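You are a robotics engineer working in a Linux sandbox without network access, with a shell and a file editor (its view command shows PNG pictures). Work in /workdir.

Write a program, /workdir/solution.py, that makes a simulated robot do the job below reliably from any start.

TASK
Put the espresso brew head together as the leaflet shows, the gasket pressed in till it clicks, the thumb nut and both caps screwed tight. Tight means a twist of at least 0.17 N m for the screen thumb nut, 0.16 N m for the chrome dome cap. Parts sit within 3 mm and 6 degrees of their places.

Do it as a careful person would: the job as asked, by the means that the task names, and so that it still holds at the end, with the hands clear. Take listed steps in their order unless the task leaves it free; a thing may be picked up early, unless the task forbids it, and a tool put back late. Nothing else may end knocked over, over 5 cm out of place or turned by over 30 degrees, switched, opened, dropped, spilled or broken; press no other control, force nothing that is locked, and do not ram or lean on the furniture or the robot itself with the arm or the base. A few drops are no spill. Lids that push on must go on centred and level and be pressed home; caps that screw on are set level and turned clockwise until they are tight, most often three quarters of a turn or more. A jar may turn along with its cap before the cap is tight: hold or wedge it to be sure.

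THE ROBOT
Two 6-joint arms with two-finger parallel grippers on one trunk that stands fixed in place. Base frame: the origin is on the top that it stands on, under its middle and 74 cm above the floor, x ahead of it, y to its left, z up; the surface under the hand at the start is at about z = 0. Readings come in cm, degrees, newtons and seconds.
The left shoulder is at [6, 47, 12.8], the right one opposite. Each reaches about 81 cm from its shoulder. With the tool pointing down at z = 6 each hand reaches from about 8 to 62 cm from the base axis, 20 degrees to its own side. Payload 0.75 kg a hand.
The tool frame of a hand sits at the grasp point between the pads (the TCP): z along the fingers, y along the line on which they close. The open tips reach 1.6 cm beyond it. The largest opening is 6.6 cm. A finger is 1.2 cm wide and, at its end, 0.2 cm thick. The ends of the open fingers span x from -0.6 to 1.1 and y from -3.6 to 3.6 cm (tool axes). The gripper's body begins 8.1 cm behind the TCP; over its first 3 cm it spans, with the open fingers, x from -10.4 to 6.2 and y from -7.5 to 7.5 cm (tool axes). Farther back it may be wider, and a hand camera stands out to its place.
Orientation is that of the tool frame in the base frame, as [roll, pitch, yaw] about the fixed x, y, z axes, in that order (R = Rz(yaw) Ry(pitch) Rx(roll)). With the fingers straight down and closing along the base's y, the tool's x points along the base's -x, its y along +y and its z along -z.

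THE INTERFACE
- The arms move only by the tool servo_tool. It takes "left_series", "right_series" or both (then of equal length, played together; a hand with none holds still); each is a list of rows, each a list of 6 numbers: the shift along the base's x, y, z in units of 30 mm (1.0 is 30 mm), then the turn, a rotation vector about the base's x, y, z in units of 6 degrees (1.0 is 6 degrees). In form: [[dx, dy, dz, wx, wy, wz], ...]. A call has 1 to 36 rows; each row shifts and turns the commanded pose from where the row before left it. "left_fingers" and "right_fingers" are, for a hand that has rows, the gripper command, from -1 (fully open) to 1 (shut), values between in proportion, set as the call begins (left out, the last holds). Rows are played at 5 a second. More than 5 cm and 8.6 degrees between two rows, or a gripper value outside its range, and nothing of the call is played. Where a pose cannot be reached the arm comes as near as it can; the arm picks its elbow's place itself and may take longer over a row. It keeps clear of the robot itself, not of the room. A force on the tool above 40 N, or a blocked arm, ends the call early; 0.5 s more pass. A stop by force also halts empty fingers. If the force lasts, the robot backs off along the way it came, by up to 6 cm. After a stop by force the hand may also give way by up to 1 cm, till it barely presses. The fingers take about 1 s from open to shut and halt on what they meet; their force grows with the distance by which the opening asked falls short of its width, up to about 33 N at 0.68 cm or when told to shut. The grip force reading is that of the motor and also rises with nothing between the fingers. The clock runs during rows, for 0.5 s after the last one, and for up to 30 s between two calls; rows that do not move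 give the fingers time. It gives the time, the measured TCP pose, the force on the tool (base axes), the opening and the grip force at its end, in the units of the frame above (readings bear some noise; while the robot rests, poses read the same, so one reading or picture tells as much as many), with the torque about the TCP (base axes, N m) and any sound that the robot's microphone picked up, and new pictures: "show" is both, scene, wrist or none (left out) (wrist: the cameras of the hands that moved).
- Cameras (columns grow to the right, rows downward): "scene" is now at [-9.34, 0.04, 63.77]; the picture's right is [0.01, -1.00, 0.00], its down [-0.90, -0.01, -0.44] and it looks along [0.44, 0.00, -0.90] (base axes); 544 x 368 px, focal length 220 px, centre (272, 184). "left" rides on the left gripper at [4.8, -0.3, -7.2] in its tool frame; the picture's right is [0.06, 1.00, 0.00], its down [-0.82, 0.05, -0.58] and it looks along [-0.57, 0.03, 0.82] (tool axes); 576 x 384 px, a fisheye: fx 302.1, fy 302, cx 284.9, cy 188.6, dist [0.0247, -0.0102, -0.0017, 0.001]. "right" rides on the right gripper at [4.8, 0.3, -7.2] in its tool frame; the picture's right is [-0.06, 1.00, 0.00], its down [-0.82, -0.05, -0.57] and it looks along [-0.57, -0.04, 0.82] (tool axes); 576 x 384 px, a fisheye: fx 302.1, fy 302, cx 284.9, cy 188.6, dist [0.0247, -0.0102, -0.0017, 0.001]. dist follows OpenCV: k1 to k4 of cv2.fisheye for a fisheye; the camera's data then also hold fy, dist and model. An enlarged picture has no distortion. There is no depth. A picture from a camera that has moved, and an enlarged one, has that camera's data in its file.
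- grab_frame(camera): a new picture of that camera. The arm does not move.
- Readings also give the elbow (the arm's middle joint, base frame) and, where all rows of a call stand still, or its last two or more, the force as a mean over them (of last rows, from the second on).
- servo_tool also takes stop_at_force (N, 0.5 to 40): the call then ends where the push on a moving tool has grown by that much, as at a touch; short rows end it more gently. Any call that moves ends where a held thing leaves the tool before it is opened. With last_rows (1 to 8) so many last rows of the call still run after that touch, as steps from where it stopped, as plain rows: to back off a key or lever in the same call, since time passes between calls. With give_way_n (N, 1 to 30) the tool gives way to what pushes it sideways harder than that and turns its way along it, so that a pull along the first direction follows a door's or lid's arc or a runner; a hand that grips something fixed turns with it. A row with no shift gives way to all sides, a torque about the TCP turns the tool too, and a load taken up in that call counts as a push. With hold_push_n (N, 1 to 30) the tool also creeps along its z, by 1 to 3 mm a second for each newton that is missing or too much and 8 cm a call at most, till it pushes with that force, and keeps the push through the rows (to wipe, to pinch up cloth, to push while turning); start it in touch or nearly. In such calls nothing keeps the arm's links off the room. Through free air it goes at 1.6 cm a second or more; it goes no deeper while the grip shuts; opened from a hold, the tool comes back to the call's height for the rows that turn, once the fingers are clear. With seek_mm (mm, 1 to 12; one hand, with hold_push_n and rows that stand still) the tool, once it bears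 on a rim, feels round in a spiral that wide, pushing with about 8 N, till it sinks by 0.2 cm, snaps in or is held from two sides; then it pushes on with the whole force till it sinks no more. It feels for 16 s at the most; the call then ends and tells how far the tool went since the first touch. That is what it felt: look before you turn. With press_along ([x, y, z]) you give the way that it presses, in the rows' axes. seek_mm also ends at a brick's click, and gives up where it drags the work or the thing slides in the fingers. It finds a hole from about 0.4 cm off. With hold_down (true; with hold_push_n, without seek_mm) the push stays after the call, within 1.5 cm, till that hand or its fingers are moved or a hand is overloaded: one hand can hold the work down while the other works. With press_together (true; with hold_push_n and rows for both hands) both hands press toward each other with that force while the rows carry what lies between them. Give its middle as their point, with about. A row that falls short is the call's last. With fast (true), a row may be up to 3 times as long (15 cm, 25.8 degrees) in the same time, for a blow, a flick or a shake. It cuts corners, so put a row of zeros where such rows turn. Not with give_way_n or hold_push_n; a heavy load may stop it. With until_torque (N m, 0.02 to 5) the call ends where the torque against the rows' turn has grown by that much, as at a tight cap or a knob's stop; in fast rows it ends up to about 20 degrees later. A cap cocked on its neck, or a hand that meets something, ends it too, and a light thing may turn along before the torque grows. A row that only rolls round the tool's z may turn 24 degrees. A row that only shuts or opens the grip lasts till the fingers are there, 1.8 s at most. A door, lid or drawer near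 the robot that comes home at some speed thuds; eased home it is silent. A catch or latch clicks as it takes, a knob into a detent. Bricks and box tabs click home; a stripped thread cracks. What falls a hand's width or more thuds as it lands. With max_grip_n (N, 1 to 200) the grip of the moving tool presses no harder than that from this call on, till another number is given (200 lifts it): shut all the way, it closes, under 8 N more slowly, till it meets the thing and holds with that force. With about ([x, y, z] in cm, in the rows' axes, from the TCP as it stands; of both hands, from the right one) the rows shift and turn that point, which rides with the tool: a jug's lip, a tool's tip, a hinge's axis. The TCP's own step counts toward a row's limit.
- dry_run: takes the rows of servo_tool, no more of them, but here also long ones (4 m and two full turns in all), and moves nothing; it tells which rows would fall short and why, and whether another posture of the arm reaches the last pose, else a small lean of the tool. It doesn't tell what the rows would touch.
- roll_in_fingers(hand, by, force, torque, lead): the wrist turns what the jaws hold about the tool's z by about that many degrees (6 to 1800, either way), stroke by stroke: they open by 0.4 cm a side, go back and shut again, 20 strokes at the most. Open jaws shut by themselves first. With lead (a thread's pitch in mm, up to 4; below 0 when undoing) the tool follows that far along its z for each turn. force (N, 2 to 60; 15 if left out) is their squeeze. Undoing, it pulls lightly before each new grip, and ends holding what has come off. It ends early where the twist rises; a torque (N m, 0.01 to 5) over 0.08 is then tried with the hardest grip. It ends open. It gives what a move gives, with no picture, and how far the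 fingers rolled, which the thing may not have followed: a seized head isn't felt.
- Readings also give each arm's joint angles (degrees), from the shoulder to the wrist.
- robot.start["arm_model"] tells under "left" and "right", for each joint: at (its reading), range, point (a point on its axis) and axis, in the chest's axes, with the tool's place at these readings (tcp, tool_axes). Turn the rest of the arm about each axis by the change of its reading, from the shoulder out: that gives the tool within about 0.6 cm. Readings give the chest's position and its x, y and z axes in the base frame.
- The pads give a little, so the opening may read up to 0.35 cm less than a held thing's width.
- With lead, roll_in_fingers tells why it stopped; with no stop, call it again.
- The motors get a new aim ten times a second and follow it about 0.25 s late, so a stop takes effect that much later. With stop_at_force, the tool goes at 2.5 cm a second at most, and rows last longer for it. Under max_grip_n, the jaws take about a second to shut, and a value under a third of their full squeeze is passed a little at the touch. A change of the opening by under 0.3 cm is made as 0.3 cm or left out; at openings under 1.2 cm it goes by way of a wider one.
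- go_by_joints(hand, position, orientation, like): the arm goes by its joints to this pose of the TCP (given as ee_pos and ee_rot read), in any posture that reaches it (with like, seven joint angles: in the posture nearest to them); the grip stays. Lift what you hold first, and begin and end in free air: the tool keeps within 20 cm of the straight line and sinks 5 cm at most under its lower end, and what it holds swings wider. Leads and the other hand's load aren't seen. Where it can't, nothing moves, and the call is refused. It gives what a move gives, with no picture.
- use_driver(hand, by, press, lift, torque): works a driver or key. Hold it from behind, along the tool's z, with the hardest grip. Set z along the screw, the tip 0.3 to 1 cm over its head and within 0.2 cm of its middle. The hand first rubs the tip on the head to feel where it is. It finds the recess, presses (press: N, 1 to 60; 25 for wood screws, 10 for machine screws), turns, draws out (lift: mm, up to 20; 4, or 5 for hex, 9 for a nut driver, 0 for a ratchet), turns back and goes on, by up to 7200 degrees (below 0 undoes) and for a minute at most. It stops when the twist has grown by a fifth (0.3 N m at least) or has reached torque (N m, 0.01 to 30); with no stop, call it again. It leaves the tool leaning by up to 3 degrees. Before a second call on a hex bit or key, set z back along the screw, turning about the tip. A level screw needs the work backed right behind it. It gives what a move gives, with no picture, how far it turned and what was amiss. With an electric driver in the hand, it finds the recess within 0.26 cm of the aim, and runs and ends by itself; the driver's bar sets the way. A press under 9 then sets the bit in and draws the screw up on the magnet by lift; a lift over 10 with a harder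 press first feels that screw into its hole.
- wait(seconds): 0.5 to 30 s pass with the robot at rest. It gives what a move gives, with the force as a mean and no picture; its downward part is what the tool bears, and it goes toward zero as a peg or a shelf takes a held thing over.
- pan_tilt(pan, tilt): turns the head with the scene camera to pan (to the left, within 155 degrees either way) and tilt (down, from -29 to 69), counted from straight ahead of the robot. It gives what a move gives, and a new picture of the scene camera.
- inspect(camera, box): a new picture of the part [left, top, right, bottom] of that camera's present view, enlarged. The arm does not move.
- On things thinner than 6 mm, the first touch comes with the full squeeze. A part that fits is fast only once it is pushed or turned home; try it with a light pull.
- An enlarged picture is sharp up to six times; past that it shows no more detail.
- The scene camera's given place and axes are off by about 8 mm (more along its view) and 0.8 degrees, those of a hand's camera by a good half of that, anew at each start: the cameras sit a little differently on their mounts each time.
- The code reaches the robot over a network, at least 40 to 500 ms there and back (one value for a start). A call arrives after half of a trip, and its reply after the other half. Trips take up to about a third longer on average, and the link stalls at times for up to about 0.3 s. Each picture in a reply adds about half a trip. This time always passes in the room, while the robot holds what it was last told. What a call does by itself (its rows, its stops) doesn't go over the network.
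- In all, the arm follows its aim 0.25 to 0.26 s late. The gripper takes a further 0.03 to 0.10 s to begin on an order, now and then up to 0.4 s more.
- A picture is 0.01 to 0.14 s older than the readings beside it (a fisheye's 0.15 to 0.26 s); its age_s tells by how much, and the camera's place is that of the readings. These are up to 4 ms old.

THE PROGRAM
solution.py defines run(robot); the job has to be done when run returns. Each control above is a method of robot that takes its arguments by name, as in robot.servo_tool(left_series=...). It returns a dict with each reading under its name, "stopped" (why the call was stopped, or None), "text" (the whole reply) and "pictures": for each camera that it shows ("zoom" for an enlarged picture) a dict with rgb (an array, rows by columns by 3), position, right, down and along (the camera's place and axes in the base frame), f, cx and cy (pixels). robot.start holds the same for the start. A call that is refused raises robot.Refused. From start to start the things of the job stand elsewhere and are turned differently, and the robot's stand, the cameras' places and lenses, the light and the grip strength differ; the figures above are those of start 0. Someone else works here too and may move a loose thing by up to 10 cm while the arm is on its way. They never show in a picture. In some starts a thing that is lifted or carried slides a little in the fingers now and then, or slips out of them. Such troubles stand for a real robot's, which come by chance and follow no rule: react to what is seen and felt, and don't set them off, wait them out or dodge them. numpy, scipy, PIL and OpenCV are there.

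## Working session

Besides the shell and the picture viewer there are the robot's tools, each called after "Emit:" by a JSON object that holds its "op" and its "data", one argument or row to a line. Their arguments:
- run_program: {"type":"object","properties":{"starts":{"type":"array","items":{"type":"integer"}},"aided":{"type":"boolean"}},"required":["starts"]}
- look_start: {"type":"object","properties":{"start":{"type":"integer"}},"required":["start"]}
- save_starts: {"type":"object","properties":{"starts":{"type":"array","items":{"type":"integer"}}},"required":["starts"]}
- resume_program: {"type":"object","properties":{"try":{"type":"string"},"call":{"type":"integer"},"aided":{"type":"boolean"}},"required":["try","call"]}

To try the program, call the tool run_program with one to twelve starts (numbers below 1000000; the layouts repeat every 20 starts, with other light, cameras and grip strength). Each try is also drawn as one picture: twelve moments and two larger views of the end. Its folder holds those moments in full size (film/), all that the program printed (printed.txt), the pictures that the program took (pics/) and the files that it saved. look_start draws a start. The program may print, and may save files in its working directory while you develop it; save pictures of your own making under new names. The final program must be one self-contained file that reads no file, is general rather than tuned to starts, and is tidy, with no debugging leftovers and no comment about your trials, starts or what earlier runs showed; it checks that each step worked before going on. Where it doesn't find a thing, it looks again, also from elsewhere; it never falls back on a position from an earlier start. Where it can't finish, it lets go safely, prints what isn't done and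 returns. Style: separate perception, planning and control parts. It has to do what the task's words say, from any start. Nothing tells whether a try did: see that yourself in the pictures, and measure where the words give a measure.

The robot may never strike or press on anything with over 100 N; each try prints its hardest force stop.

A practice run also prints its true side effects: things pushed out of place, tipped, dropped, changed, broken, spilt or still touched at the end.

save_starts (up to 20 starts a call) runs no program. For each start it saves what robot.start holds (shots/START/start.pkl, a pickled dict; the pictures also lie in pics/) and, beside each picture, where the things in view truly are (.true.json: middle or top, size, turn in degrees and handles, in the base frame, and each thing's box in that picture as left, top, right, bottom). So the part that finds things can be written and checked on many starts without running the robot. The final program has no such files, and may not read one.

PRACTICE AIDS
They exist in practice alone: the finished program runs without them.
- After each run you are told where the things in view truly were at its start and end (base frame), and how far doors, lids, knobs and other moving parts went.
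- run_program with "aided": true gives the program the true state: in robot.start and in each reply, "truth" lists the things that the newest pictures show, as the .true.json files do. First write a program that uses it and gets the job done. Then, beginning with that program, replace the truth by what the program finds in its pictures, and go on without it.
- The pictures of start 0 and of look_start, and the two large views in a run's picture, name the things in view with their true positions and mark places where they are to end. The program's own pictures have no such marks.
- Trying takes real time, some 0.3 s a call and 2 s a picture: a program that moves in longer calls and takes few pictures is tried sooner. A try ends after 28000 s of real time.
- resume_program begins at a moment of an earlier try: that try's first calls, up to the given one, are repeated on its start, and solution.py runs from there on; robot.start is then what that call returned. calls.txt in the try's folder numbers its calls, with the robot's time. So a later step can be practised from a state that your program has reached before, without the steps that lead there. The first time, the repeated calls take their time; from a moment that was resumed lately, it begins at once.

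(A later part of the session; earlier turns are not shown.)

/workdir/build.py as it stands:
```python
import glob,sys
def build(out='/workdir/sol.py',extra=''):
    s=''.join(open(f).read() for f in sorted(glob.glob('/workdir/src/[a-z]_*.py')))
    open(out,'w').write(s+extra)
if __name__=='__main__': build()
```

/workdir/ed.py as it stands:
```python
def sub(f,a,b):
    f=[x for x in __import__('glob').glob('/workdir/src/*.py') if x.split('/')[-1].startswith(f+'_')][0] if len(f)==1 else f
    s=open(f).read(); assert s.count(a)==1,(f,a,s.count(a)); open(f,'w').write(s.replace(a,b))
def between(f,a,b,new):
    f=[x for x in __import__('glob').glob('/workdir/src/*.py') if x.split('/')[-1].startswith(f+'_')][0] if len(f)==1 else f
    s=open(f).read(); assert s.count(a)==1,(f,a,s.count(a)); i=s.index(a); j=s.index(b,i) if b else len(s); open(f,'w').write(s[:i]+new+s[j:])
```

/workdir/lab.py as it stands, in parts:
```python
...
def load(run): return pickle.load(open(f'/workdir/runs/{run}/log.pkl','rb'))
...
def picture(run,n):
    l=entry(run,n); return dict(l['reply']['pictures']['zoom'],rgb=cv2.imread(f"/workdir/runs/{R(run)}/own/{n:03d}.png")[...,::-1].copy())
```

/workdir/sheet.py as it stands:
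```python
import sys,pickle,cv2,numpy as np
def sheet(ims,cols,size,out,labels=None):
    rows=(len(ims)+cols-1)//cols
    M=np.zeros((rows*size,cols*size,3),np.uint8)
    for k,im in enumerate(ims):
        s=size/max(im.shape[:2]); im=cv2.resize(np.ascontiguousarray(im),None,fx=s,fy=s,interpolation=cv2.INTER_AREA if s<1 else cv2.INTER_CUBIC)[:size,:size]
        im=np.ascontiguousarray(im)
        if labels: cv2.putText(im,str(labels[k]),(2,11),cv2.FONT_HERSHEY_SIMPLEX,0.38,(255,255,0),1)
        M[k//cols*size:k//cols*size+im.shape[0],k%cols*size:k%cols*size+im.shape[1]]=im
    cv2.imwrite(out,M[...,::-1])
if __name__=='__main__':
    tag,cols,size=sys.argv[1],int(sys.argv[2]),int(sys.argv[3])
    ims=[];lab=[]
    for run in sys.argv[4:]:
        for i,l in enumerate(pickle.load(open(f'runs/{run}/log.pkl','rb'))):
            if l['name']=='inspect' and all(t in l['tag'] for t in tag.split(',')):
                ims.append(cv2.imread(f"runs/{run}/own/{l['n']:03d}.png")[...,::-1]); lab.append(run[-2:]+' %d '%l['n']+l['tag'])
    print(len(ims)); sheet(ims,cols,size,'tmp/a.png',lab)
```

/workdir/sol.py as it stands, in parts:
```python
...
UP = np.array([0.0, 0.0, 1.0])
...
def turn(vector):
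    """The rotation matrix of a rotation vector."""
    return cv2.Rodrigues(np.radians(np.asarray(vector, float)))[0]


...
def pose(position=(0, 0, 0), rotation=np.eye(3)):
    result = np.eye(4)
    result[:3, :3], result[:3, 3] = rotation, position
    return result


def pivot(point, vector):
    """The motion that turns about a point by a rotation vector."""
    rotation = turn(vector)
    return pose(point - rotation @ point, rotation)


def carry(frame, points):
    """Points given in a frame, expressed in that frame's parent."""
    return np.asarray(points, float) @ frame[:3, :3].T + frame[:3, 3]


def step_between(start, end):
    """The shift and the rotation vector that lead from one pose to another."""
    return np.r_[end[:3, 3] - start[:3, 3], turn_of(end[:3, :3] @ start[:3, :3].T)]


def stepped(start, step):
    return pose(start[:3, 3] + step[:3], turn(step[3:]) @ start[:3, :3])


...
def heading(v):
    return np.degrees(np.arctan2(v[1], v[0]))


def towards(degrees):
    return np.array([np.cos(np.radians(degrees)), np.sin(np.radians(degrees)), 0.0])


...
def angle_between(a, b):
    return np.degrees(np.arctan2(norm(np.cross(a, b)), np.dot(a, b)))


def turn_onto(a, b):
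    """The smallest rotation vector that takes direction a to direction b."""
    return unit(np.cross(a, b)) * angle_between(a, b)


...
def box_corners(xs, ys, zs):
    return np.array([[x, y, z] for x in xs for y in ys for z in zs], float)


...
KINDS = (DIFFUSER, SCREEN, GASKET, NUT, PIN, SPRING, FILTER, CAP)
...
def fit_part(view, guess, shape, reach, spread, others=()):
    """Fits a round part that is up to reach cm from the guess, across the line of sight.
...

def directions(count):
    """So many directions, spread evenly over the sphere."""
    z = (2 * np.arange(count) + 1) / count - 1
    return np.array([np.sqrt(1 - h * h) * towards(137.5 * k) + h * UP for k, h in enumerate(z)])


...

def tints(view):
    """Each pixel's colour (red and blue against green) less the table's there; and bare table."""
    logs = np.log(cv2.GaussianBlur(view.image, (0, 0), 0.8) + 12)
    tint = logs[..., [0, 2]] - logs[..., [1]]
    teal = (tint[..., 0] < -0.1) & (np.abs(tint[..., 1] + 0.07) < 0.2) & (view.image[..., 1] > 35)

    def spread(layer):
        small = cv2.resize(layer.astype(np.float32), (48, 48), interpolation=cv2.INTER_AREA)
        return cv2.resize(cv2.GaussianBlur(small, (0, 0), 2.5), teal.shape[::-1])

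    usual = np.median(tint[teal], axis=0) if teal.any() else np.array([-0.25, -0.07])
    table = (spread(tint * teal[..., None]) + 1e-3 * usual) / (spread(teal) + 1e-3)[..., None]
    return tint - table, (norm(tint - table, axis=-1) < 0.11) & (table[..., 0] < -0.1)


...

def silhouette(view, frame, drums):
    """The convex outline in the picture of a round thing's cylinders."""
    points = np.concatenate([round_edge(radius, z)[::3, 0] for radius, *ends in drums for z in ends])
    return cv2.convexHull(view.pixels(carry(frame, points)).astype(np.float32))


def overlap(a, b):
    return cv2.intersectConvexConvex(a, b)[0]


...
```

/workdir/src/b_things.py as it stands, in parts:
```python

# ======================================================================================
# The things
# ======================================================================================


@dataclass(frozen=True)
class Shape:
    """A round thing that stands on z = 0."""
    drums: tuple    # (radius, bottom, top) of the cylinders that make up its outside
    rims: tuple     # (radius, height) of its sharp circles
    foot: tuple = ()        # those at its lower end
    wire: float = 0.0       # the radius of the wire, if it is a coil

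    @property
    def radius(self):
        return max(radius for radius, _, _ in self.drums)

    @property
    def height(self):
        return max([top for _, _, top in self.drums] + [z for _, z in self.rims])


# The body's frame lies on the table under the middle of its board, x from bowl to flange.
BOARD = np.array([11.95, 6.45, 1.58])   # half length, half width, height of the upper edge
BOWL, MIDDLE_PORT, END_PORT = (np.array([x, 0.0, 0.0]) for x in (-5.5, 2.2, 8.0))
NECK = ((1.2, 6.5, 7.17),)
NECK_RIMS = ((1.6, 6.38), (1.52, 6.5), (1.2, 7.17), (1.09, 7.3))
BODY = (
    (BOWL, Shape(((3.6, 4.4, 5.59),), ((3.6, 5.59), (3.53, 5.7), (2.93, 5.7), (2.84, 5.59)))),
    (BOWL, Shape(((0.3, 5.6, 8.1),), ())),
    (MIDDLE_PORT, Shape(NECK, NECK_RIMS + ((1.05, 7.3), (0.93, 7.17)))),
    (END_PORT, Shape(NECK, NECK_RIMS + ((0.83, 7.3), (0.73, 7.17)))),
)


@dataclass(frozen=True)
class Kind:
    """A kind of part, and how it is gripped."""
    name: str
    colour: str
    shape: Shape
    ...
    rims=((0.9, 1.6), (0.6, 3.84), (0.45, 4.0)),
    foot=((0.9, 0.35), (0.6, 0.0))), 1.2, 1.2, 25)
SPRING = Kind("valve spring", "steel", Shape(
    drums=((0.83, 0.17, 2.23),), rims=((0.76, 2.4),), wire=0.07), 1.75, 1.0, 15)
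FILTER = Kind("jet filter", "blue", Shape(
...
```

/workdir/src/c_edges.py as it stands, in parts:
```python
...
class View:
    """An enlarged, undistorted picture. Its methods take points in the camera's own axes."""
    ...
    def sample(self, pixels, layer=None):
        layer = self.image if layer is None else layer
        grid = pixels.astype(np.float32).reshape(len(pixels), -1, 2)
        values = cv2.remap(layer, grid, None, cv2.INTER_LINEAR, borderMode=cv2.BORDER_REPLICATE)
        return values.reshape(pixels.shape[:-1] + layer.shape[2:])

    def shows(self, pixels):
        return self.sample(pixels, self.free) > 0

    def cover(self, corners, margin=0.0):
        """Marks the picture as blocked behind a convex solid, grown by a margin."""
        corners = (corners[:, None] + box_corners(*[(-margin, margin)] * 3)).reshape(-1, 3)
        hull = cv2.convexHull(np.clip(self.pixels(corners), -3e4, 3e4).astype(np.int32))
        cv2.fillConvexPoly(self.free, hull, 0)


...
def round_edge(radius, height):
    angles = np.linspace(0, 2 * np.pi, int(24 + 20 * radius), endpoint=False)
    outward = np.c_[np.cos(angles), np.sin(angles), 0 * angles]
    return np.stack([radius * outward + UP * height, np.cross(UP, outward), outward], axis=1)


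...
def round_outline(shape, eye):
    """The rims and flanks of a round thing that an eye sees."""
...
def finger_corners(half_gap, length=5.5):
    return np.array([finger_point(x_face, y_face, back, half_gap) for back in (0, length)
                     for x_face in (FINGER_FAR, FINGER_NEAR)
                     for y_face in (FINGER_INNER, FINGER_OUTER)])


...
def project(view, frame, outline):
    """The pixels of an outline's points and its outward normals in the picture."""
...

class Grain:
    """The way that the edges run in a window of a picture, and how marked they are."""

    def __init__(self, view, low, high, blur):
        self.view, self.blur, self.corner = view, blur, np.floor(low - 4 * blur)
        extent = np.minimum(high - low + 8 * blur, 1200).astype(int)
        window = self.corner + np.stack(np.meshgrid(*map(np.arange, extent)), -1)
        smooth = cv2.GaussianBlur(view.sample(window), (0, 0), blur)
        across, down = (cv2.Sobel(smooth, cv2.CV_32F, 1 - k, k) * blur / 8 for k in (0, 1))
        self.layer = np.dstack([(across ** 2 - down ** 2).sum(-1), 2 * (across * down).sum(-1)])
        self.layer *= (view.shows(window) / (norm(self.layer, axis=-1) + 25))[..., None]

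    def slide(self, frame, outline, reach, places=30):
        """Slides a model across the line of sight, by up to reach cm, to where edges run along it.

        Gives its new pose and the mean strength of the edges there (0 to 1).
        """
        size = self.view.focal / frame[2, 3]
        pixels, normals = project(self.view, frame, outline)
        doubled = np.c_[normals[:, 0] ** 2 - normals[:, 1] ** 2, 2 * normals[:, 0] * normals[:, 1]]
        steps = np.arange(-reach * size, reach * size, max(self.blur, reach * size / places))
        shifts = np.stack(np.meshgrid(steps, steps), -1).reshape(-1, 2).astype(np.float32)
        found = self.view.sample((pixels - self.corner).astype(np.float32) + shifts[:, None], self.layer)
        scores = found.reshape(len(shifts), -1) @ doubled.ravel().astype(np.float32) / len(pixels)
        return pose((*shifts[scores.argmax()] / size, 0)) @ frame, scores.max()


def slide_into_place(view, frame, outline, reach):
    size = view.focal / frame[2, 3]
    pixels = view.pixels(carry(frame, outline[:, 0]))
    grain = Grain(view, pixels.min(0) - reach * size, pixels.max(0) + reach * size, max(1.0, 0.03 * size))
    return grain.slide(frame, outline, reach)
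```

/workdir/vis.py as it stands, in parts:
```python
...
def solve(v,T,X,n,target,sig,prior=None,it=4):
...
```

View /workdir/tmp/a.png

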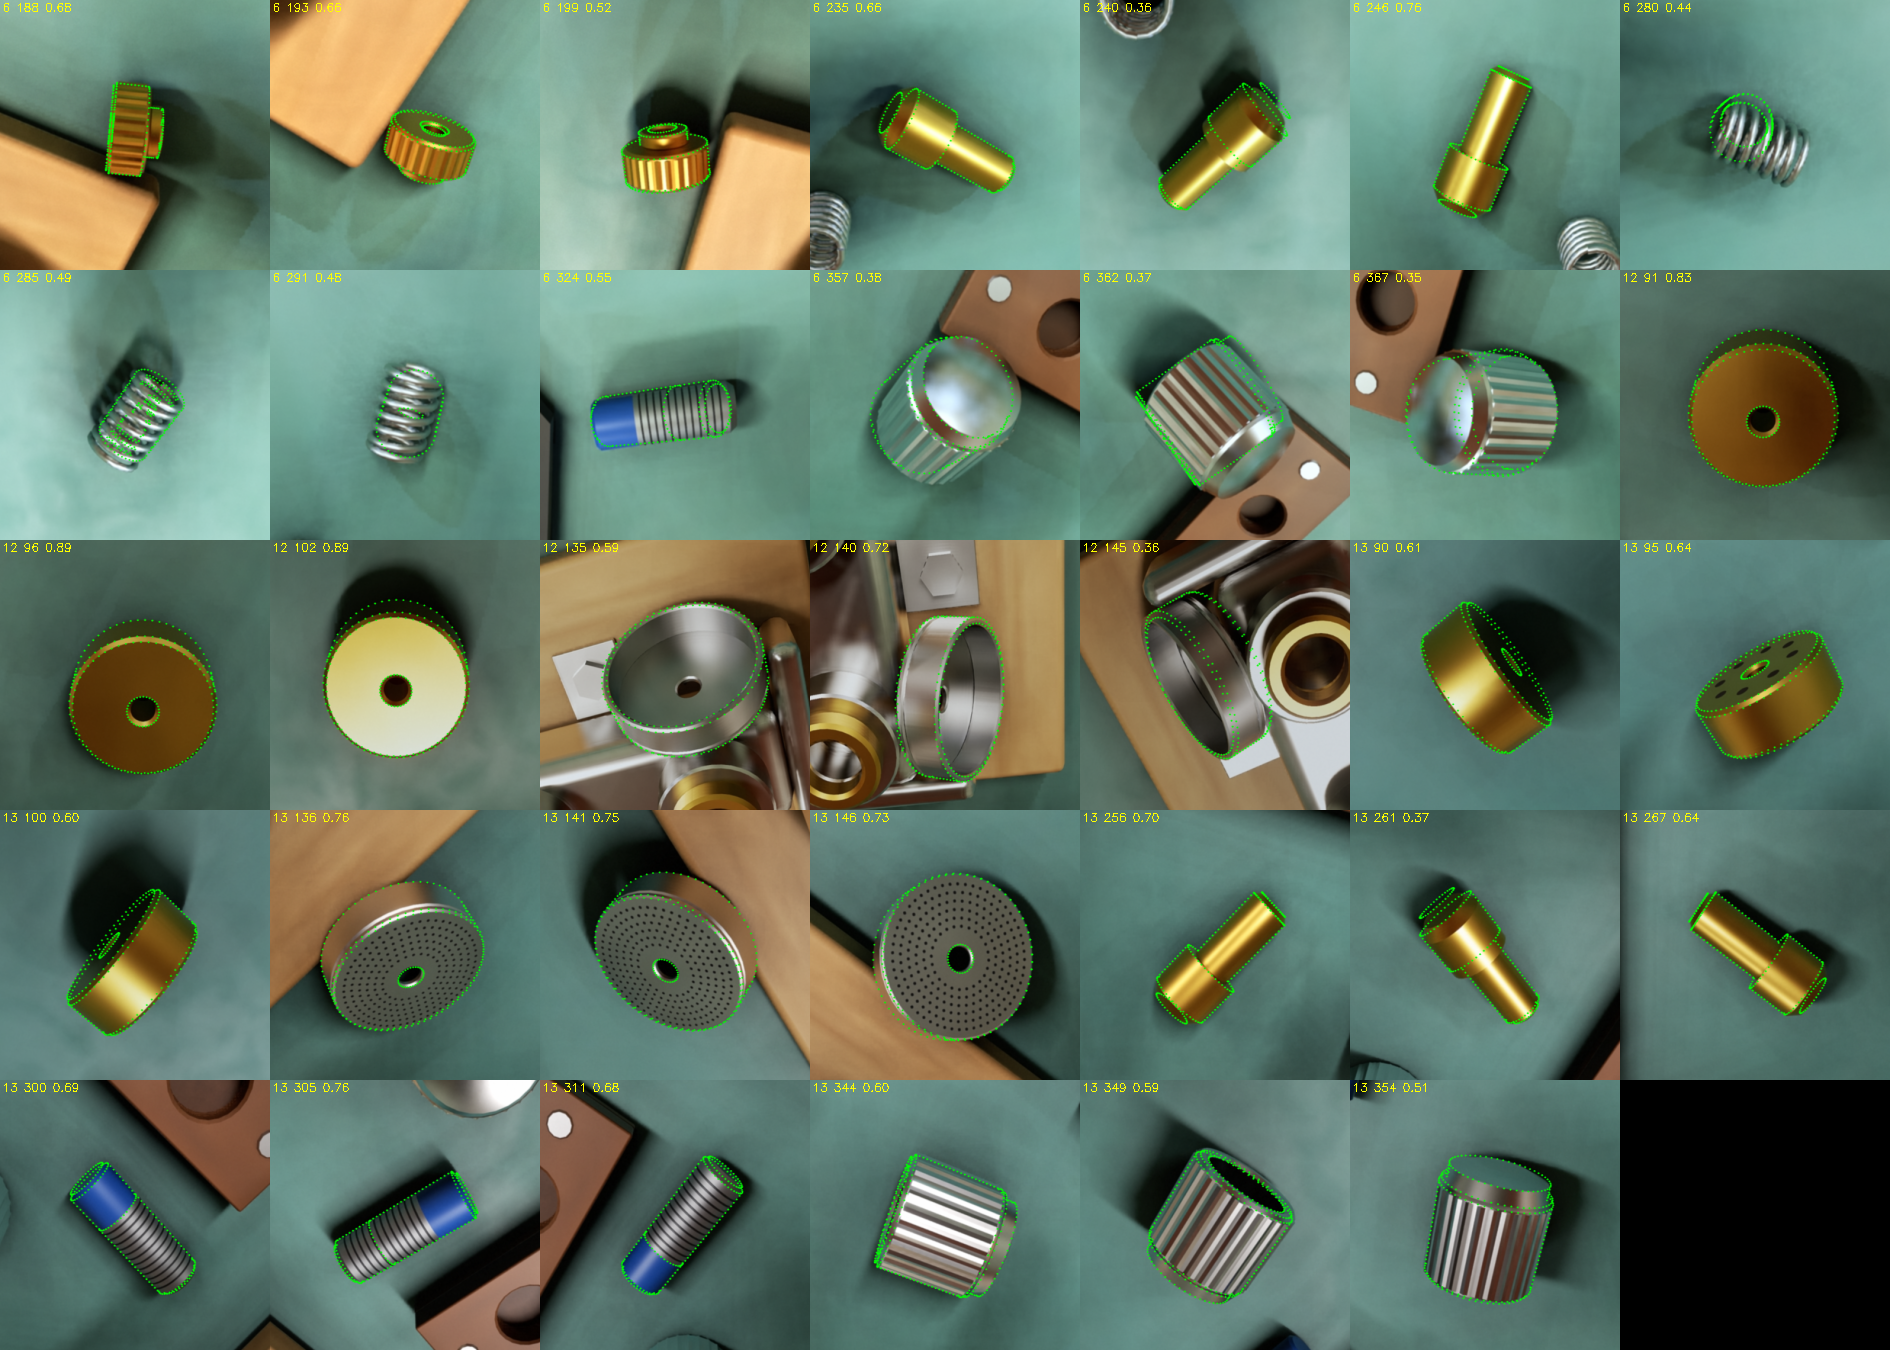

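```bash
cd /workdir; python3 - <<'E'
from ed import *
between('c','class Grain:',None,'''class Grain:
    """The way that the edges run in a window of a picture, and how marked they are."""

    def __init__(self, view, low, high, blur):
        self.view, self.corner = view, np.floor(low - 4 * blur)
        extent = np.minimum(high - low + 8 * blur, 1200).astype(int)
        window = self.corner + np.stack(np.meshgrid(*map(np.arange, extent)), -1)
        smooth = cv2.GaussianBlur(view.sample(window), (0, 0), blur)
        across, down = (cv2.Sobel(smooth, cv2.CV_32F, 1 - k, k) * blur / 8 for k in (0, 1))
        self.layer = np.dstack([(across ** 2 - down ** 2).sum(-1), 2 * (across * down).sum(-1)])
        self.layer *= (view.shows(window) / (norm(self.layer, axis=-1) + 25))[..., None]
        self.strength = norm(self.layer, axis=-1)

    def _sample(self, layer, pixels, shifts):
        return self.view.sample(np.float32(pixels - self.corner) + np.float32(shifts[:, None]), layer)

    def along(self, frame, outline, shifts):
        """For each shift in the picture, how well its edges run along an outline (-1 to 1)."""
        pixels, normals = project(self.view, frame, outline)
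        doubled = np.c_[normals[:, 0] ** 2 - normals[:, 1] ** 2, 2 * normals[:, 0] * normals[:, 1]]
        found = self._sample(self.layer, pixels, shifts).reshape(len(shifts), -1)
        return found @ np.float32(doubled.ravel()) / len(pixels)

    def at(self, pixels, shifts):
        """For each shift in the picture, the mean strength of the edges at these pixels."""
        return self._sample(self.strength, pixels, shifts).mean(1)


def square_grid(steps):
    return np.stack(np.meshgrid(steps, steps), -1).reshape(-1, 2)


def slide_into_place(view, frame, outline, reach):
    """Slides a model across the line of sight, by up to reach cm, to where edges run along it.

    Gives its new pose and the mean strength of the edges there (0 to 1).
    """
    size = view.focal / frame[2, 3]
    blur, reach = max(1.0, 0.03 * size), reach * size
    pixels = view.pixels(carry(frame, outline[:, 0]))
    shifts = square_grid(np.arange(-reach, reach, max(blur, reach / 30)))
    scores = Grain(view, pixels.min(0) - reach, pixels.max(0) + reach, blur).along(frame, outline, shifts)
    return pose((*shifts[scores.argmax()] / size, 0)) @ frame, scores.max()


def silhouette(view, frame, drums):
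    """The convex outline in the picture of a round thing's cylinders."""
    points = np.concatenate([round_edge(radius, z)[::3, 0] for radius, *ends in drums for z in ends])
    return cv2.convexHull(view.pixels(carry(frame, points)).astype(np.float32))
''')
between('d','def silhouette','def overlap','')
between('d','def directions','def tints','')
sub('b','''rims=((0.76, 2.4),), wire=0.07)''','''rims=tuple((0.85, 0.4 * k) for k in range(7)), wire=0.07)''')
sub('b','foot=((0.9, 0.35), (0.6, 0.0)))','foot=((0.9, 0.35), (0.65, 0.0)))')
open('src/dd_tumbled.py','w').write('')
import os; os.remove('src/dd_tumbled.py')
open('src/d_gastray.py','w').write('''

# ======================================================================================
# Perception: parts that have gone astray and may lie any way up
# ======================================================================================


def directions(count):
    """So many directions, spread evenly over the sphere."""
    heights = (2 * np.arange(count) + 1) / count - 1
    return np.array([np.sqrt(1 - z * z) * towards(137.5 * k) + z * UP for k, z in enumerate(heights)])


def about_middle(shape, middle, axis):
    """The pose of a round thing that has its middle at a point and its axis along a direction."""
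    return pose(middle - axis * shape.height / 2, turn(turn_onto(UP, axis + 1e-4)))


def middle_of(shape, frame):
    return carry(frame, UP * shape.height / 2)


def turned_over(shape, frame):
    return frame @ pivot(UP * shape.height / 2, [0, 180, 0])


def halo(view, frame, shape):
    """Evenly spaced pixels a little way outside a round thing's silhouette."""
    hull = silhouette(view, frame, [(r + 0.3, low - 0.4, top + 0.4) for r, low, top in shape.drums])[:, 0]
    hull = np.r_[hull, hull[:1]]
    way = np.r_[0, np.cumsum(norm(np.diff(hull, axis=0), axis=1))]
    return np.array([np.interp(np.linspace(0, way[-1], 40), way, each) for each in hull.T]).T


def rough_poses(looks, shape, middle, reach):
    """For many axes, where near a point a part fits all looks best, as (score, pose).

    Edges have to run along its outline and to be few just outside it.
    """
    step = 0.13
    offsets = box_corners(*[np.arange(-reach, reach, step)] * 2, np.arange(-1.0, 1.1, 0.25))
    steps = np.arange(-reach - 1, reach + 1, step)
    searches = []
    for view, camera in looks:
        seen = carry(inv(camera), middle)
        size, pixel = view.focal / seen[2], view.pixels(seen)
        extent = size * (reach + 1.5 + shape.radius + shape.height / 2)
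        moved = (view.pixels(carry(inv(camera), middle + offsets)) - pixel) / size
        cells = np.clip(np.round((moved - steps[0]) / step), 0, len(steps) - 1).astype(int)
        searches.append((Grain(view, pixel - extent, pixel + extent, 0.07 * size), camera,
                         size * square_grid(steps), cells @ [1, len(steps)]))
    resting = [UP, -UP] + [towards(yaw) for yaw in range(0, 360, 10)]
    found = []
    for axis in [*resting, *directions(110)]:
        frame, total = about_middle(shape, middle, axis), 0.0
        for grain, camera, shifts, cells in searches:
            seen = inv(camera) @ frame
            outline = round_outline(replace(shape, wire=0.0), inv(seen)[:3, 3])
            scores = (grain.along(seen, outline[::len(outline) // 90 + 1], shifts)
                      - 0.5 * grain.at(halo(grain.view, seen, shape), shifts))
            total = total + cv2.dilate(scores.reshape(len(steps), -1), np.ones((2, 2))).ravel()[cells]
        found.append((total.max() / len(looks), pose(offsets[total.argmax()]) @ frame))
    return found


def fit_in_all(looks, shape, frame):
    """Fits a part in several looks, from a rough pose. Gives the mean match and the pose."""
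    spread = np.array([0.3, 0.3, 0.3, 6, 6, 0.01])
    floor = np.diag(np.square([0.08, 0.08, 0.08, 0.5, 0.5, 0.5]))
    for _ in range(2):
        fits = [fit_part(view, inv(camera) @ frame, shape, 0.3, spread) for view, camera in looks]
        weights = [fit.matches[0] ** 2 * inv(inv(fit.information + 1e-3 * np.eye(6)) + floor) for fit in fits]
        steps = [step_between(np.eye(4), inv(frame) @ camera @ fit.frame)
                 for fit, (_, camera) in zip(fits, looks)]
        step = np.linalg.solve(sum(weights) + np.diag(0.2 / spread ** 2),
                               sum(weight @ each for weight, each in zip(weights, steps)))
        frame = frame @ stepped(np.eye(4), step)
    return np.mean([fit.matches[0] for fit in fits]), frame
''')
E
python3 build.py; cat > y1.py <<'E'
from lab import *
ims=[];lab=[]
K={k.name:k for k in KINDS}
rng=np.random.default_rng(0)
for s in (6,12,13,2,7):
    for d in pickle.load(open(f'runs/035_start{s}/drops.pkl','rb')):
        looks=[];k=K[d['kind']]
        for n,side,cam,mount in d['views']:
            view=View(picture(f'035_{s}',n))
            for half in(-3.3,3.3): view.cover(carry(inv(mount),finger_corners(half)),0.06)
            looks.append((view,cam))
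        if not looks: continue
        c=np.array(d['truth']['centre']); g=c+np.r_[rng.uniform(-1,1,2),rng.uniform(-.5,.5)]
        t=time.time(); R_=sorted(rough_poses(looks,k.shape,g,2.0),key=lambda x:-x[0]); t=time.time()-t
        def desc(w): return 'off %s tilt %.0f dir %.0f'%(middle_of(k.shape,w)-c,angle_between(w[:3,2],UP),heading(w[:3,2]))
        oth=max(x[0] for x in R_ if abs(x[1][:3,2]@R_[0][1][:3,2])<0.8)
        F=[fit_in_all(looks,k.shape,f) for f in (R_[0][1],turned_over(k.shape,R_[0][1]))]
        m,w=max(F,key=lambda x:x[0])
        print(s,k.name[-6:],len(looks),'T%d'%d['truth']['tilt'],'rough %.2f/%.2f'%(R_[0][0],oth),desc(R_[0][1]),'| fine %.2f %.2f'%(F[0][0],F[1][0]),desc(w),'%.1fs'%t)
E
python3 y1.py
```

```text
6 screen 3 T0 rough 0.61/0.41 off [-0.43  0.4   0.04] tilt 0 dir 45 | fine 0.75 0.43 off [-0.43  0.34 -0.16] tilt 1 dir 47 3.1s
6 gasket 3 T0 rough 0.70/0.52 off [-0.5   0.32  0.16] tilt 0 dir 45 | fine 0.89 0.84 off [-0.44  0.39 -0.23] tilt 0 dir 23 3.4s
6 mb nut 3 T90 rough 0.30/0.17 off [-0.36  0.28 -0.21] tilt 90 dir -150 | fine 0.63 0.40 off [-0.37  0.36  0.17] tilt 90 dir -146 2.6s
6 ve pin 3 T98 rough 0.12/0.07 off [-0.22  0.06  0.5 ] tilt 111 dir 132 | fine 0.34 0.22 off [-0.15 -0.02  0.2 ] tilt 110 dir 132 2.8s
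6 spring 3 T90 rough 0.14/0.11 off [ 0.66 -0.2  -0.02] tilt 139 dir -12 | fine 0.30 0.34 off [ 0.66 -0.22 -0.32] tilt 43 dir 171 2.7s
6 filter 1 T90 rough 0.35/0.34 off [-0.44  0.42  1.04] tilt 85 dir -168 | fine 0.55 0.54 off [-0.39  0.29  0.53] tilt 84 dir -168 0.7s
6 me cap 3 T52 rough 0.23/0.21 off [ 0.07  0.06 -0.22] tilt 128 dir 8 | fine 0.42 0.63 off [-0.2   0.07 -0.12] tilt 52 dir -179 3.1s
12 ffuser 3 T180 rough 0.75/0.42 off [-0.02  0.29  0.15] tilt 0 dir 45 | fine 0.86 0.86 off [ 0.02  0.33 -0.07] tilt 180 dir -51 3.3s
12 screen 3 T116 rough 0.12/0.12 off [0.05 0.5  0.25] tilt 172 dir 0 | fine 0.26 0.27 off [0.11 0.43 0.16] tilt 7 dir 154 3.0s
12 gasket 3 T0 rough 0.70/0.57 off [ 0.13  0.45 -0.1 ] tilt 8 dir -132 | fine 0.88 0.84 off [ 0.15  0.41 -0.27] tilt 0 dir 112 3.6s
13 ffuser 3 T90 rough 0.38/0.23 off [-0.45  0.25  0.64] tilt 82 dir -115 | fine 0.30 0.27 off [-0.59  0.1   0.31] tilt 80 dir -114 3.1s
13 screen 3 T30 rough 0.47/0.35 off [0.13 0.13 0.06] tilt 28 dir 122 | fine 0.48 0.36 off [ 0.23  0.13 -0.29] tilt 27 dir 106 3.0s
13 gasket 3 T0 rough 0.67/0.51 off [-0.21  0.08  0.18] tilt 8 dir -132 | fine 0.88 0.65 off [-0.21  0.22 -0.22] tilt 0 dir 11 3.8s
13 ve pin 3 T98 rough 0.32/0.18 off [-0.07  0.22  0.07] tilt 90 dir 150 | fine 0.68 0.27 off [-0.06  0.19 -0.13] tilt 98 dir 151 3.0s
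13 filter 3 T90 rough 0.27/0.14 off [-0.12  0.02  0.14] tilt 92 dir 87 | fine 0.64 0.64 off [ 0.05  0.1  -0.2 ] tilt 91 dir 84 2.9s
13 me cap 3 T90 rough 0.32/0.27 off [-0.05  0.05  1.12] tilt 90 dir -170 | fine 0.29 0.27 off [-0.02 -0.04  0.94] tilt 93 dir -171 3.5s
2 ffuser 3 T0 rough 0.72/0.40 off [0.03 0.36 0.04] tilt 0 dir 45 | fine 0.88 0.87 off [ 0.09  0.36 -0.13] tilt 0 dir 169 3.4s
7 ffuser 3 T0 rough 0.72/0.39 off [-0.05  0.44  0.31] tilt 180 dir 45 | fine 0.84 0.84 off [-0.07  0.39 -0.21] tilt 180 dir 15 3.7s
```

```bash
cd /workdir; ls; wc -l src/*.py; cat build.py; cat devrun.py; cat src/a_geometry.py src/b_things.py
```

```text
__pycache__
build.py
bundle.py
collect.py
dev.py
devrun.py
ed.py
exp.py
geo0.py
kin.py
lab.py
mont.py
pics
probe1.py
rep.py
runs
sheet.py
shots
sol.py
solution.py
src
start0
t1.py
t10.py
t11.py
t2.py
t3.py
t4.py
t5.py
t6.py
t7.py
t8.py
t9.py
tmp
tr.py
u1.py
u10.py
u2.py
u3.py
u4.py
u5.py
u6.py
u7.py
u8.py
u9.py
v1.py
v2.py
v3.py
v4.py
v5.py
vis.py
w1.py
w2.py
w3.py
w4.py
w5.py
w6.py
w7.py
w8.py
x1.py
x2.py
x3.py
y1.py
  102 src/a_geometry.py
  110 src/b_things.py
  298 src/c_edges.py
  237 src/d_find.py
   78 src/d_gastray.py
   94 src/e_arm.py
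  321 src/f_plan.py
  236 src/g_control.py
  218 src/h_workshop.py
  265 src/i_job.py
 1959 total
import glob,sys
def build(out='/workdir/sol.py',extra=''):
    s=''.join(open(f).read() for f in sorted(glob.glob('/workdir/src/[a-z]_*.py')))
    open(out,'w').write(s+extra)
if __name__=='__main__': build()
"""dev helpers used from solution.py during practice"""
import pickle,time,sys,traceback,numpy as np,functools,io,os
import sol
from sol import *
np.set_printoptions(precision=2,suppress=True,linewidth=220)
cv2.setNumThreads(1)
USUAL=('time_s','left_ee','right_ee','left_contact','right_contact','left_mean','right_mean','left_torque','right_torque','left_finger_gap','right_finger_gap','left_gripper','right_gripper','left_joint angles','right_joint angles','left_elbow','right_elbow','chest','left joints allow','right joints allow','head pan','truth')
class Logged:
    def __init__(s,robot,base=0): s._r=robot; s.start=robot.start; s.Refused=robot.Refused; s.log=[]; s.state=robot.start; s.tag=''; s.base=base; s.truth={}
    def __getattr__(s,name):
        f=getattr(s._r,name)
        def call(**k):
            r=f(**k)
            if 'left_ee_pos' in r: s.state=r
            fr=sys._getframe(2); st=[]
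            while fr and len(st)<8:
                if fr.f_code.co_filename.endswith('sol.py'): st.append(fr.f_code.co_name)
                fr=fr.f_back
            if name=='inspect':
                os.makedirs('own',exist_ok=True); cv2.imwrite('own/%03d.png'%(s.n+1),r['pictures']['zoom']['rgb'][...,::-1],[cv2.IMWRITE_PNG_COMPRESSION,1])
            slim=dict(r,pictures={c:{a:b for a,b in p.items() if a!='rgb'} for c,p in (r.get('pictures') or {}).items()})
            s.log.append(dict(n=s.n+1,name=name,tag=s.tag+' '+'<'.join(st),args=k,reply=slim,state={a:b for a,b in s.state.items() if a not in('pictures','truth','text')}))
            if name=='dry_run':
                if 'in reach' not in r['text'] and 0: print('   dry',s.n,'<'.join(st[:5]),r['text'][:130].split('short:')[-1])
            elif name!='inspect':
                odd=[x for x in r['text'].split('\n') if not x.startswith(USUAL) and 'torque grew' not in x]
                if odd: print('   !! call',s.n,'<'.join(st[:4]),odd)
            return r
        return call
    @property
    def n(s): return s.base+len(s.log)
    def save(s): pickle.dump(s.log,open('log.pkl','wb'))
    def true(s,kind,near):
        key={'brass diffuser':'diffuser','shower screen':'shower','group gasket':'gasket','thumb nut':'nut','valve pin':'pin','valve spring':'spring','jet filter':'filter','dome cap':'cap','body':'body'}[getattr(kind,'name',kind)]
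        for l in s.log[::-1][:3]:
            c=[t for t in l['reply'].get('truth',[]) if key in t['name']]
            if c:
                t=min(c,key=lambda t:norm(np.array(t['centre'][:2])-near[:2])); return f"T{t['centre'][:2]} z{t['foot_top_z']} tilt{t['tilt']}"+(f" yaw{t['yaw']}" if key=='body' else '')
        return ''
class P(pickle.Pickler):
    def persistent_id(s,o):
        if isinstance(o,Kind): return ('k',o.name)
        if isinstance(o,Shape):
            for k in KINDS:
                if k.shape is o: return ('s',k.name)
        if isinstance(o,Logged): return ('r','')
class U(pickle.Unpickler):
    robot=None
    def persistent_load(s,p):
        if p[0]=='r': return s.robot
        k=[k for k in KINDS if k.name==p[1]][0]; return k if p[0]=='k' else k.shape
def checkpoint(shop,name):
    r=shop.link.robot; rd=shop.link.readings; shop.link.readings={a:b for a,b in rd.items() if a!='pictures'}
    P(open(f'ck_{name}.pkl','wb')).dump((shop,r.n)); shop.link.readings=rd
    print('== CK',name,'call',r.n,'t',rd['time_s'],'cpu %.0f'%time.process_time())
def restore(robot,path):
    u=U(open(path,'rb')); u.robot=robot; shop,n=u.load()
    if robot is not None:
        robot.base=n
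        if 'left_ee_pos' in robot.start: shop.link.readings=robot.start
    return shop
last={}
def wrap_(owner,name,after,before=None):
    f=getattr(owner,name)
    @functools.wraps(f)
    def g(*a,**k):
        if before: before(*a,**k)
        try: out=f(*a,**k)
        except Setback as e:
            if after: after('SETBACK',*a,**k)
            raise
        if after: after(out,*a,**k)
        return out
    setattr(owner,name,g)
def instrument(r):
    def m(): return '%.2f'%last['fit'].matches[0] if last.get('fit') else '-'
    for n in('fit_part','fit_load'): wrap_(sol,n,lambda out,*a,**k:last.update(fit=out))
    fits=[]
    wrap_(sol,'fit_body',lambda out,*a,**k:fits.append(out))
    wrap_(sol,'refind_body',lambda out,*a,**k:last.update(body=max(fits[-3:],key=lambda f:sum(f.matches))))
    W,A,H=Workshop,Assembler,Hand
    wrap_(W,'see_part',lambda o,w,h,kind,place,reach:print('  %d part'%r.n,m(),o,r.true(kind,place)))
    def ld(o,w,h,fresh=False):
        if h.load is None: print('  %d load LOST gap'%r.n,h.gap); return
        p=h.load.pose; print('  %d load'%r.n,m(),'gap',h.gap,'top',carry(p,UP*h.load.kind.shape.height),'axis',np.degrees(p[:2,2]).round(1),'foot',(h.tool@p)[:3,3],r.true(h.load.kind,h.tool[:3,3]))
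    wrap_(W,'see_load',ld)
    def bd(o,w,h):
        f=last['body']; b=o[0] if isinstance(o,tuple) else o
        print('  %d body'%r.n,*(('NONE',np.round(f.matches,2),[int(c) for c in f.counts]) if b is None else (np.round(f.matches,2),[int(c) for c in f.counts],b[:3,3],'yaw %.1f'%heading(b[:3,0]),'tilt %.1f'%angle_between(b[:3,2],UP))),r.true('body',w.body[:3,3]))
    wrap_(W,'see_body',bd)
    wrap_(W,'see_on_body',lambda o,w,h,kind,body,foot,*a:print('  %d onbody'%r.n,m(),None if o is None else carry(inv(body),o[:3,3])-foot,'at %.2f'%foot[2],'' if o is None else 'tilt %.1f'%angle_between(o[:3,2],body[:3,2]),r.true(kind,carry(body,foot))))
    wrap_(W,'search',None,lambda w,kind,near:print('  %d SEARCH'%r.n,kind.name,near))
    wrap_(A,'take',None,lambda a,h,g:print(' %d take'%r.n,h.side,g.kind.name,g.place,'RELAY' if g.fitter else '','twist %.0f lean %d cost %.1f'%(wrap(g.yaw-heading(g.place-SHOULDERS[h.side])),g.lean,g.cost)))
    wrap_(A,'put_down',lambda o,a,h,*x:print(' %d PUT DOWN'%r.n,h.side,h.tool[:3,3]))
    wrap_(H,'lower',lambda o,h,goal,*a,**k:print('  %d lowered left %.2f'%(r.n,o),'miss',h.miss(goal)[:2],'push %.1f'%h.push))
    wrap_(H,'stroke',lambda o,h,held,angle,t,**k:print('  %d stroke %d/%d'%(r.n,o[0],angle),h.side,o[1],'twist %.2f'%h.twist,'F',h.read('contact_force'),'gap',h.gap))
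    def tg(o,h,held,angle,t):
        tw=[]
        for l in r.log[::-1]:
            if 'play<tighten' not in l['tag']: break
            tw.append(l['reply'][h.side+'_torque'][2])
        print('  %d tighten %.2f'%(r.n,o),'target %.2f'%t,tw[::-1],'gap',h.gap)
    wrap_(H,'tighten',tg)
    wrap_(H,'seek',lambda o,h:print('  %d SEEK'%r.n,(h.tool@h.load.pose)[:3,3]))
    def pr(o,a,h,step):
        print('  %d pressed'%r.n,[(l['reply'].get(h.side+'_mean force'),l['reply']['heard']) for l in r.log if l['reply'].get('heard') and 'press' in l['tag']])
    wrap_(A,'press',pr)
    def start(a,step): r.tag=str(STEPS.index(step)); checkpoint(a.shop,r.tag); print('STEP',r.tag,step.text)
    wrap_(A,'do',None,start)
def main(robot,resume=None,step=0,stop=99):
    r=Logged(robot); instrument(r)
    try:
        if resume is None and stop==99: return sol.run(r)
        if resume is None: shop=Workshop(r); shop.survey()
        else: shop=restore(r,f'/workdir/runs/{resume}/ck_{step}.pkl')
        a=Assembler(shop)
        for s in STEPS[step:stop]: a.do(s)
        shop.park(); print('dev done')
    except Exception:
        print('CRASH',traceback.format_exc())
    finally:
        r.save(); print(' '*2600+'\n'+'calls',r.n,'pics',sum(l['name']=='inspect' for l in r.log),'cpu %.0f'%time.process_time())
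"""Puts the espresso brew head together with two arms and their hand cameras.

Lengths are in cm, angles in degrees, poses are 4 x 4 matrices. The file runs from the general
to the particular: geometry, the things, perception, the arm model, planning, control, the job.
"""
import heapq
from dataclasses import dataclass, replace

import cv2
import numpy as np
from numpy.linalg import inv, norm
from scipy.optimize import least_squares, linear_sum_assignment
from scipy.spatial.transform import Rotation

# ======================================================================================
# Geometry
# ======================================================================================

UP = np.array([0.0, 0.0, 1.0])


def unit(v):
    return v / np.maximum(norm(v, axis=-1, keepdims=True), 1e-9)


def turn(vector):
    """The rotation matrix of a rotation vector."""
    return cv2.Rodrigues(np.radians(np.asarray(vector, float)))[0]


def turn_of(matrix):
    """The rotation vector of a rotation matrix."""
    return Rotation.from_matrix(matrix).as_rotvec(degrees=True)


def pose(position=(0, 0, 0), rotation=np.eye(3)):
    result = np.eye(4)
    result[:3, :3], result[:3, 3] = rotation, position
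    return result


def pivot(point, vector):
    """The motion that turns about a point by a rotation vector."""
    rotation = turn(vector)
    return pose(point - rotation @ point, rotation)


def carry(frame, points):
    """Points given in a frame, expressed in that frame's parent."""
    return np.asarray(points, float) @ frame[:3, :3].T + frame[:3, 3]


def step_between(start, end):
    """The shift and the rotation vector that lead from one pose to another."""
    return np.r_[end[:3, 3] - start[:3, 3], turn_of(end[:3, :3] @ start[:3, :3].T)]


def stepped(start, step):
    return pose(start[:3, 3] + step[:3], turn(step[3:]) @ start[:3, :3])


def raised(frame, height):
    return pose(UP * height) @ frame


def flat(v):
    return np.multiply(v, [1, 1, 0])


def heading(v):
    return np.degrees(np.arctan2(v[1], v[0]))


def towards(degrees):
    return np.array([np.cos(np.radians(degrees)), np.sin(np.radians(degrees)), 0.0])


def standing(frame):
    """A pose set level on the table."""
    return pose(flat(frame[:3, 3]), turn(UP * heading(frame[:3, 0])))


def wrap(degrees):
    return (degrees + 180.0) % 360.0 - 180.0


def angle_between(a, b):
    return np.degrees(np.arctan2(norm(np.cross(a, b)), np.dot(a, b)))


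def turn_onto(a, b):
    """The smallest rotation vector that takes direction a to direction b."""
    return unit(np.cross(a, b)) * angle_between(a, b)


def fingers_down(yaw, lean=0.0):
    """Tool axes with the camera facing yaw and the fingers leaning that way from straight down."""
    return turn(UP * yaw) @ turn([0, -lean, 0]) @ np.diag([-1.0, 1.0, -1.0])


def box_corners(xs, ys, zs):
    return np.array([[x, y, z] for x in xs for y in ys for z in zs], float)


# ======================================================================================
# The things
# ======================================================================================


@dataclass(frozen=True)
class Shape:
    """A round thing that stands on z = 0."""
    drums: tuple    # (radius, bottom, top) of the cylinders that make up its outside
    rims: tuple     # (radius, height) of its sharp circles
    foot: tuple = ()        # those at its lower end
    wire: float = 0.0       # the radius of the wire, if it is a coil

    @property
    def radius(self):
        return max(radius for radius, _, _ in self.drums)

    @property
    def height(self):
        return max([top for _, _, top in self.drums] + [z for _, z in self.rims])


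# The body's frame lies on the table under the middle of its board, x from bowl to flange.
BOARD = np.array([11.95, 6.45, 1.58])   # half length, half width, height of the upper edge
BOWL, MIDDLE_PORT, END_PORT = (np.array([x, 0.0, 0.0]) for x in (-5.5, 2.2, 8.0))
NECK = ((1.2, 6.5, 7.17),)
NECK_RIMS = ((1.6, 6.38), (1.52, 6.5), (1.2, 7.17), (1.09, 7.3))
BODY = (
    (BOWL, Shape(((3.6, 4.4, 5.59),), ((3.6, 5.59), (3.53, 5.7), (2.93, 5.7), (2.84, 5.59)))),
    (BOWL, Shape(((0.3, 5.6, 8.1),), ())),
    (MIDDLE_PORT, Shape(NECK, NECK_RIMS + ((1.05, 7.3), (0.93, 7.17)))),
    (END_PORT, Shape(NECK, NECK_RIMS + ((0.83, 7.3), (0.73, 7.17)))),
)


@dataclass(frozen=True)
class Kind:
    """A kind of part, and how it is gripped."""
    name: str
    colour: str
    shape: Shape
    width: float            # between the fingers
    depth: float            # of the fingertips under its top
    force: float            # N
    axis: tuple = (0.25, 0.0)   # where its axis passes the fingertips, in the tool's x and y


DIFFUSER = Kind("brass diffuser", "brass", Shape(
    drums=((2.0, 0.12, 1.46),),
    rims=((2.0, 1.46), (1.9, 1.6), (0.435, 1.6), (0.355, 1.42)),
    foot=((2.0, 0.12), (1.9, 0.0), (0.435, 0.0))), 4.0, 0.9, 25)
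SCREEN = Kind("shower screen", "steel", Shape(
    drums=((2.2, 0.05, 1.12),),
    rims=((2.2, 1.12), (2.165, 1.2), (0.375, 1.22)),
    foot=((2.2, 0.05), (2.05, 0.0))), 4.4, 0.7, 25)
GASKET = Kind("group gasket", "red", Shape(
    drums=((2.8, 0.12, 1.36),),
    rims=((2.8, 1.36), (2.7, 1.5), (2.365, 1.48), (2.265, 1.37)),
    foot=((2.8, 0.12), (2.7, 0.0), (2.365, 0.02))), 0.55, 0.6, 12, (0.25, -2.53))
NUT = Kind("thumb nut", "brass", Shape(
    drums=((0.66, 0.05, 0.45), (1.19, 0.45, 1.32)),
    rims=((1.2, 1.32), (1.125, 1.4), (0.407, 1.4), (0.333, 1.32)),
    foot=((1.19, 0.47), (0.66, 0.04), (0.39, 0.0))), 2.4, 0.9, 25, (0.05, 0.0))
PIN = Kind("valve pin", "brass", Shape(
    drums=((0.9, 0.35, 1.6), (0.6, 1.6, 3.84)),
    rims=((0.9, 1.6), (0.6, 3.84), (0.45, 4.0)),
    foot=((0.9, 0.35), (0.65, 0.0))), 1.2, 1.2, 25)
SPRING = Kind("valve spring", "steel", Shape(
    drums=((0.83, 0.17, 2.23),), rims=tuple((0.85, 0.4 * k) for k in range(7)), wire=0.07), 1.75, 1.0, 15)
FILTER = Kind("jet filter", "blue", Shape(
    drums=((0.7, 0.1, 3.89),),
    rims=((0.7, 2.75), (0.7, 3.89), (0.6, 4.0)),
    foot=((0.7, 0.1), (0.6, 0.0))), 1.4, 1.1, 15)
CAP = Kind("dome cap", "steel", Shape(
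    drums=((1.59, 0.1, 2.61), (1.4, 2.61, 3.1)),
    rims=((1.6, 2.61), (1.55, 2.73), (1.4, 3.1)),
    foot=((1.59, 0.1), (1.5, 0.0), (1.25, 0.0))), 3.2, 1.8, 25, (0.05, 0.0))
KINDS = (DIFFUSER, SCREEN, GASKET, NUT, PIN, SPRING, FILTER, CAP)


@dataclass(frozen=True, eq=False)
class Step:
    """A step of the leaflet. The heights are those of the part's foot."""
    text: str
    kind: Kind
    site: np.ndarray
    entry: float        # where it first has to fit
    let_go: float       # down to where the fingers take it
    seat: float         # where it ends
    close_fit: bool = False
    pressed: bool = False
    pitch: float = 0.0  # of its thread

    def foot(self, height):
        return self.site + UP * height


STEPS = (
    Step("diffuser on the stud", DIFFUSER, BOWL, 8.1, 5.3, 5.2, close_fit=True),
    Step("screen on the stud", SCREEN, BOWL, 6.9, 5.9, 5.8, close_fit=True),
    Step("gasket round the screen", GASKET, BOWL, 7.0, 6.45, 5.2, pressed=True),
    Step("thumb nut on the stud", NUT, BOWL, 8.1, 7.6, 7.0, pitch=0.1),
    Step("pin into the middle port", PIN, MIDDLE_PORT, 7.3, 5.1, 5.0),
    Step("spring over the pin", SPRING, MIDDLE_PORT, 9.0, 6.8, 6.6),
    Step("filter into the end port", FILTER, END_PORT, 7.3, 5.1, 5.0),
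    Step("cap on the middle port", CAP, MIDDLE_PORT, 9.0, 7.1, 6.6, pitch=0.15),
    Step("cap on the end port", CAP, END_PORT, 9.0, 7.1, 6.6, pitch=0.15),
)
```

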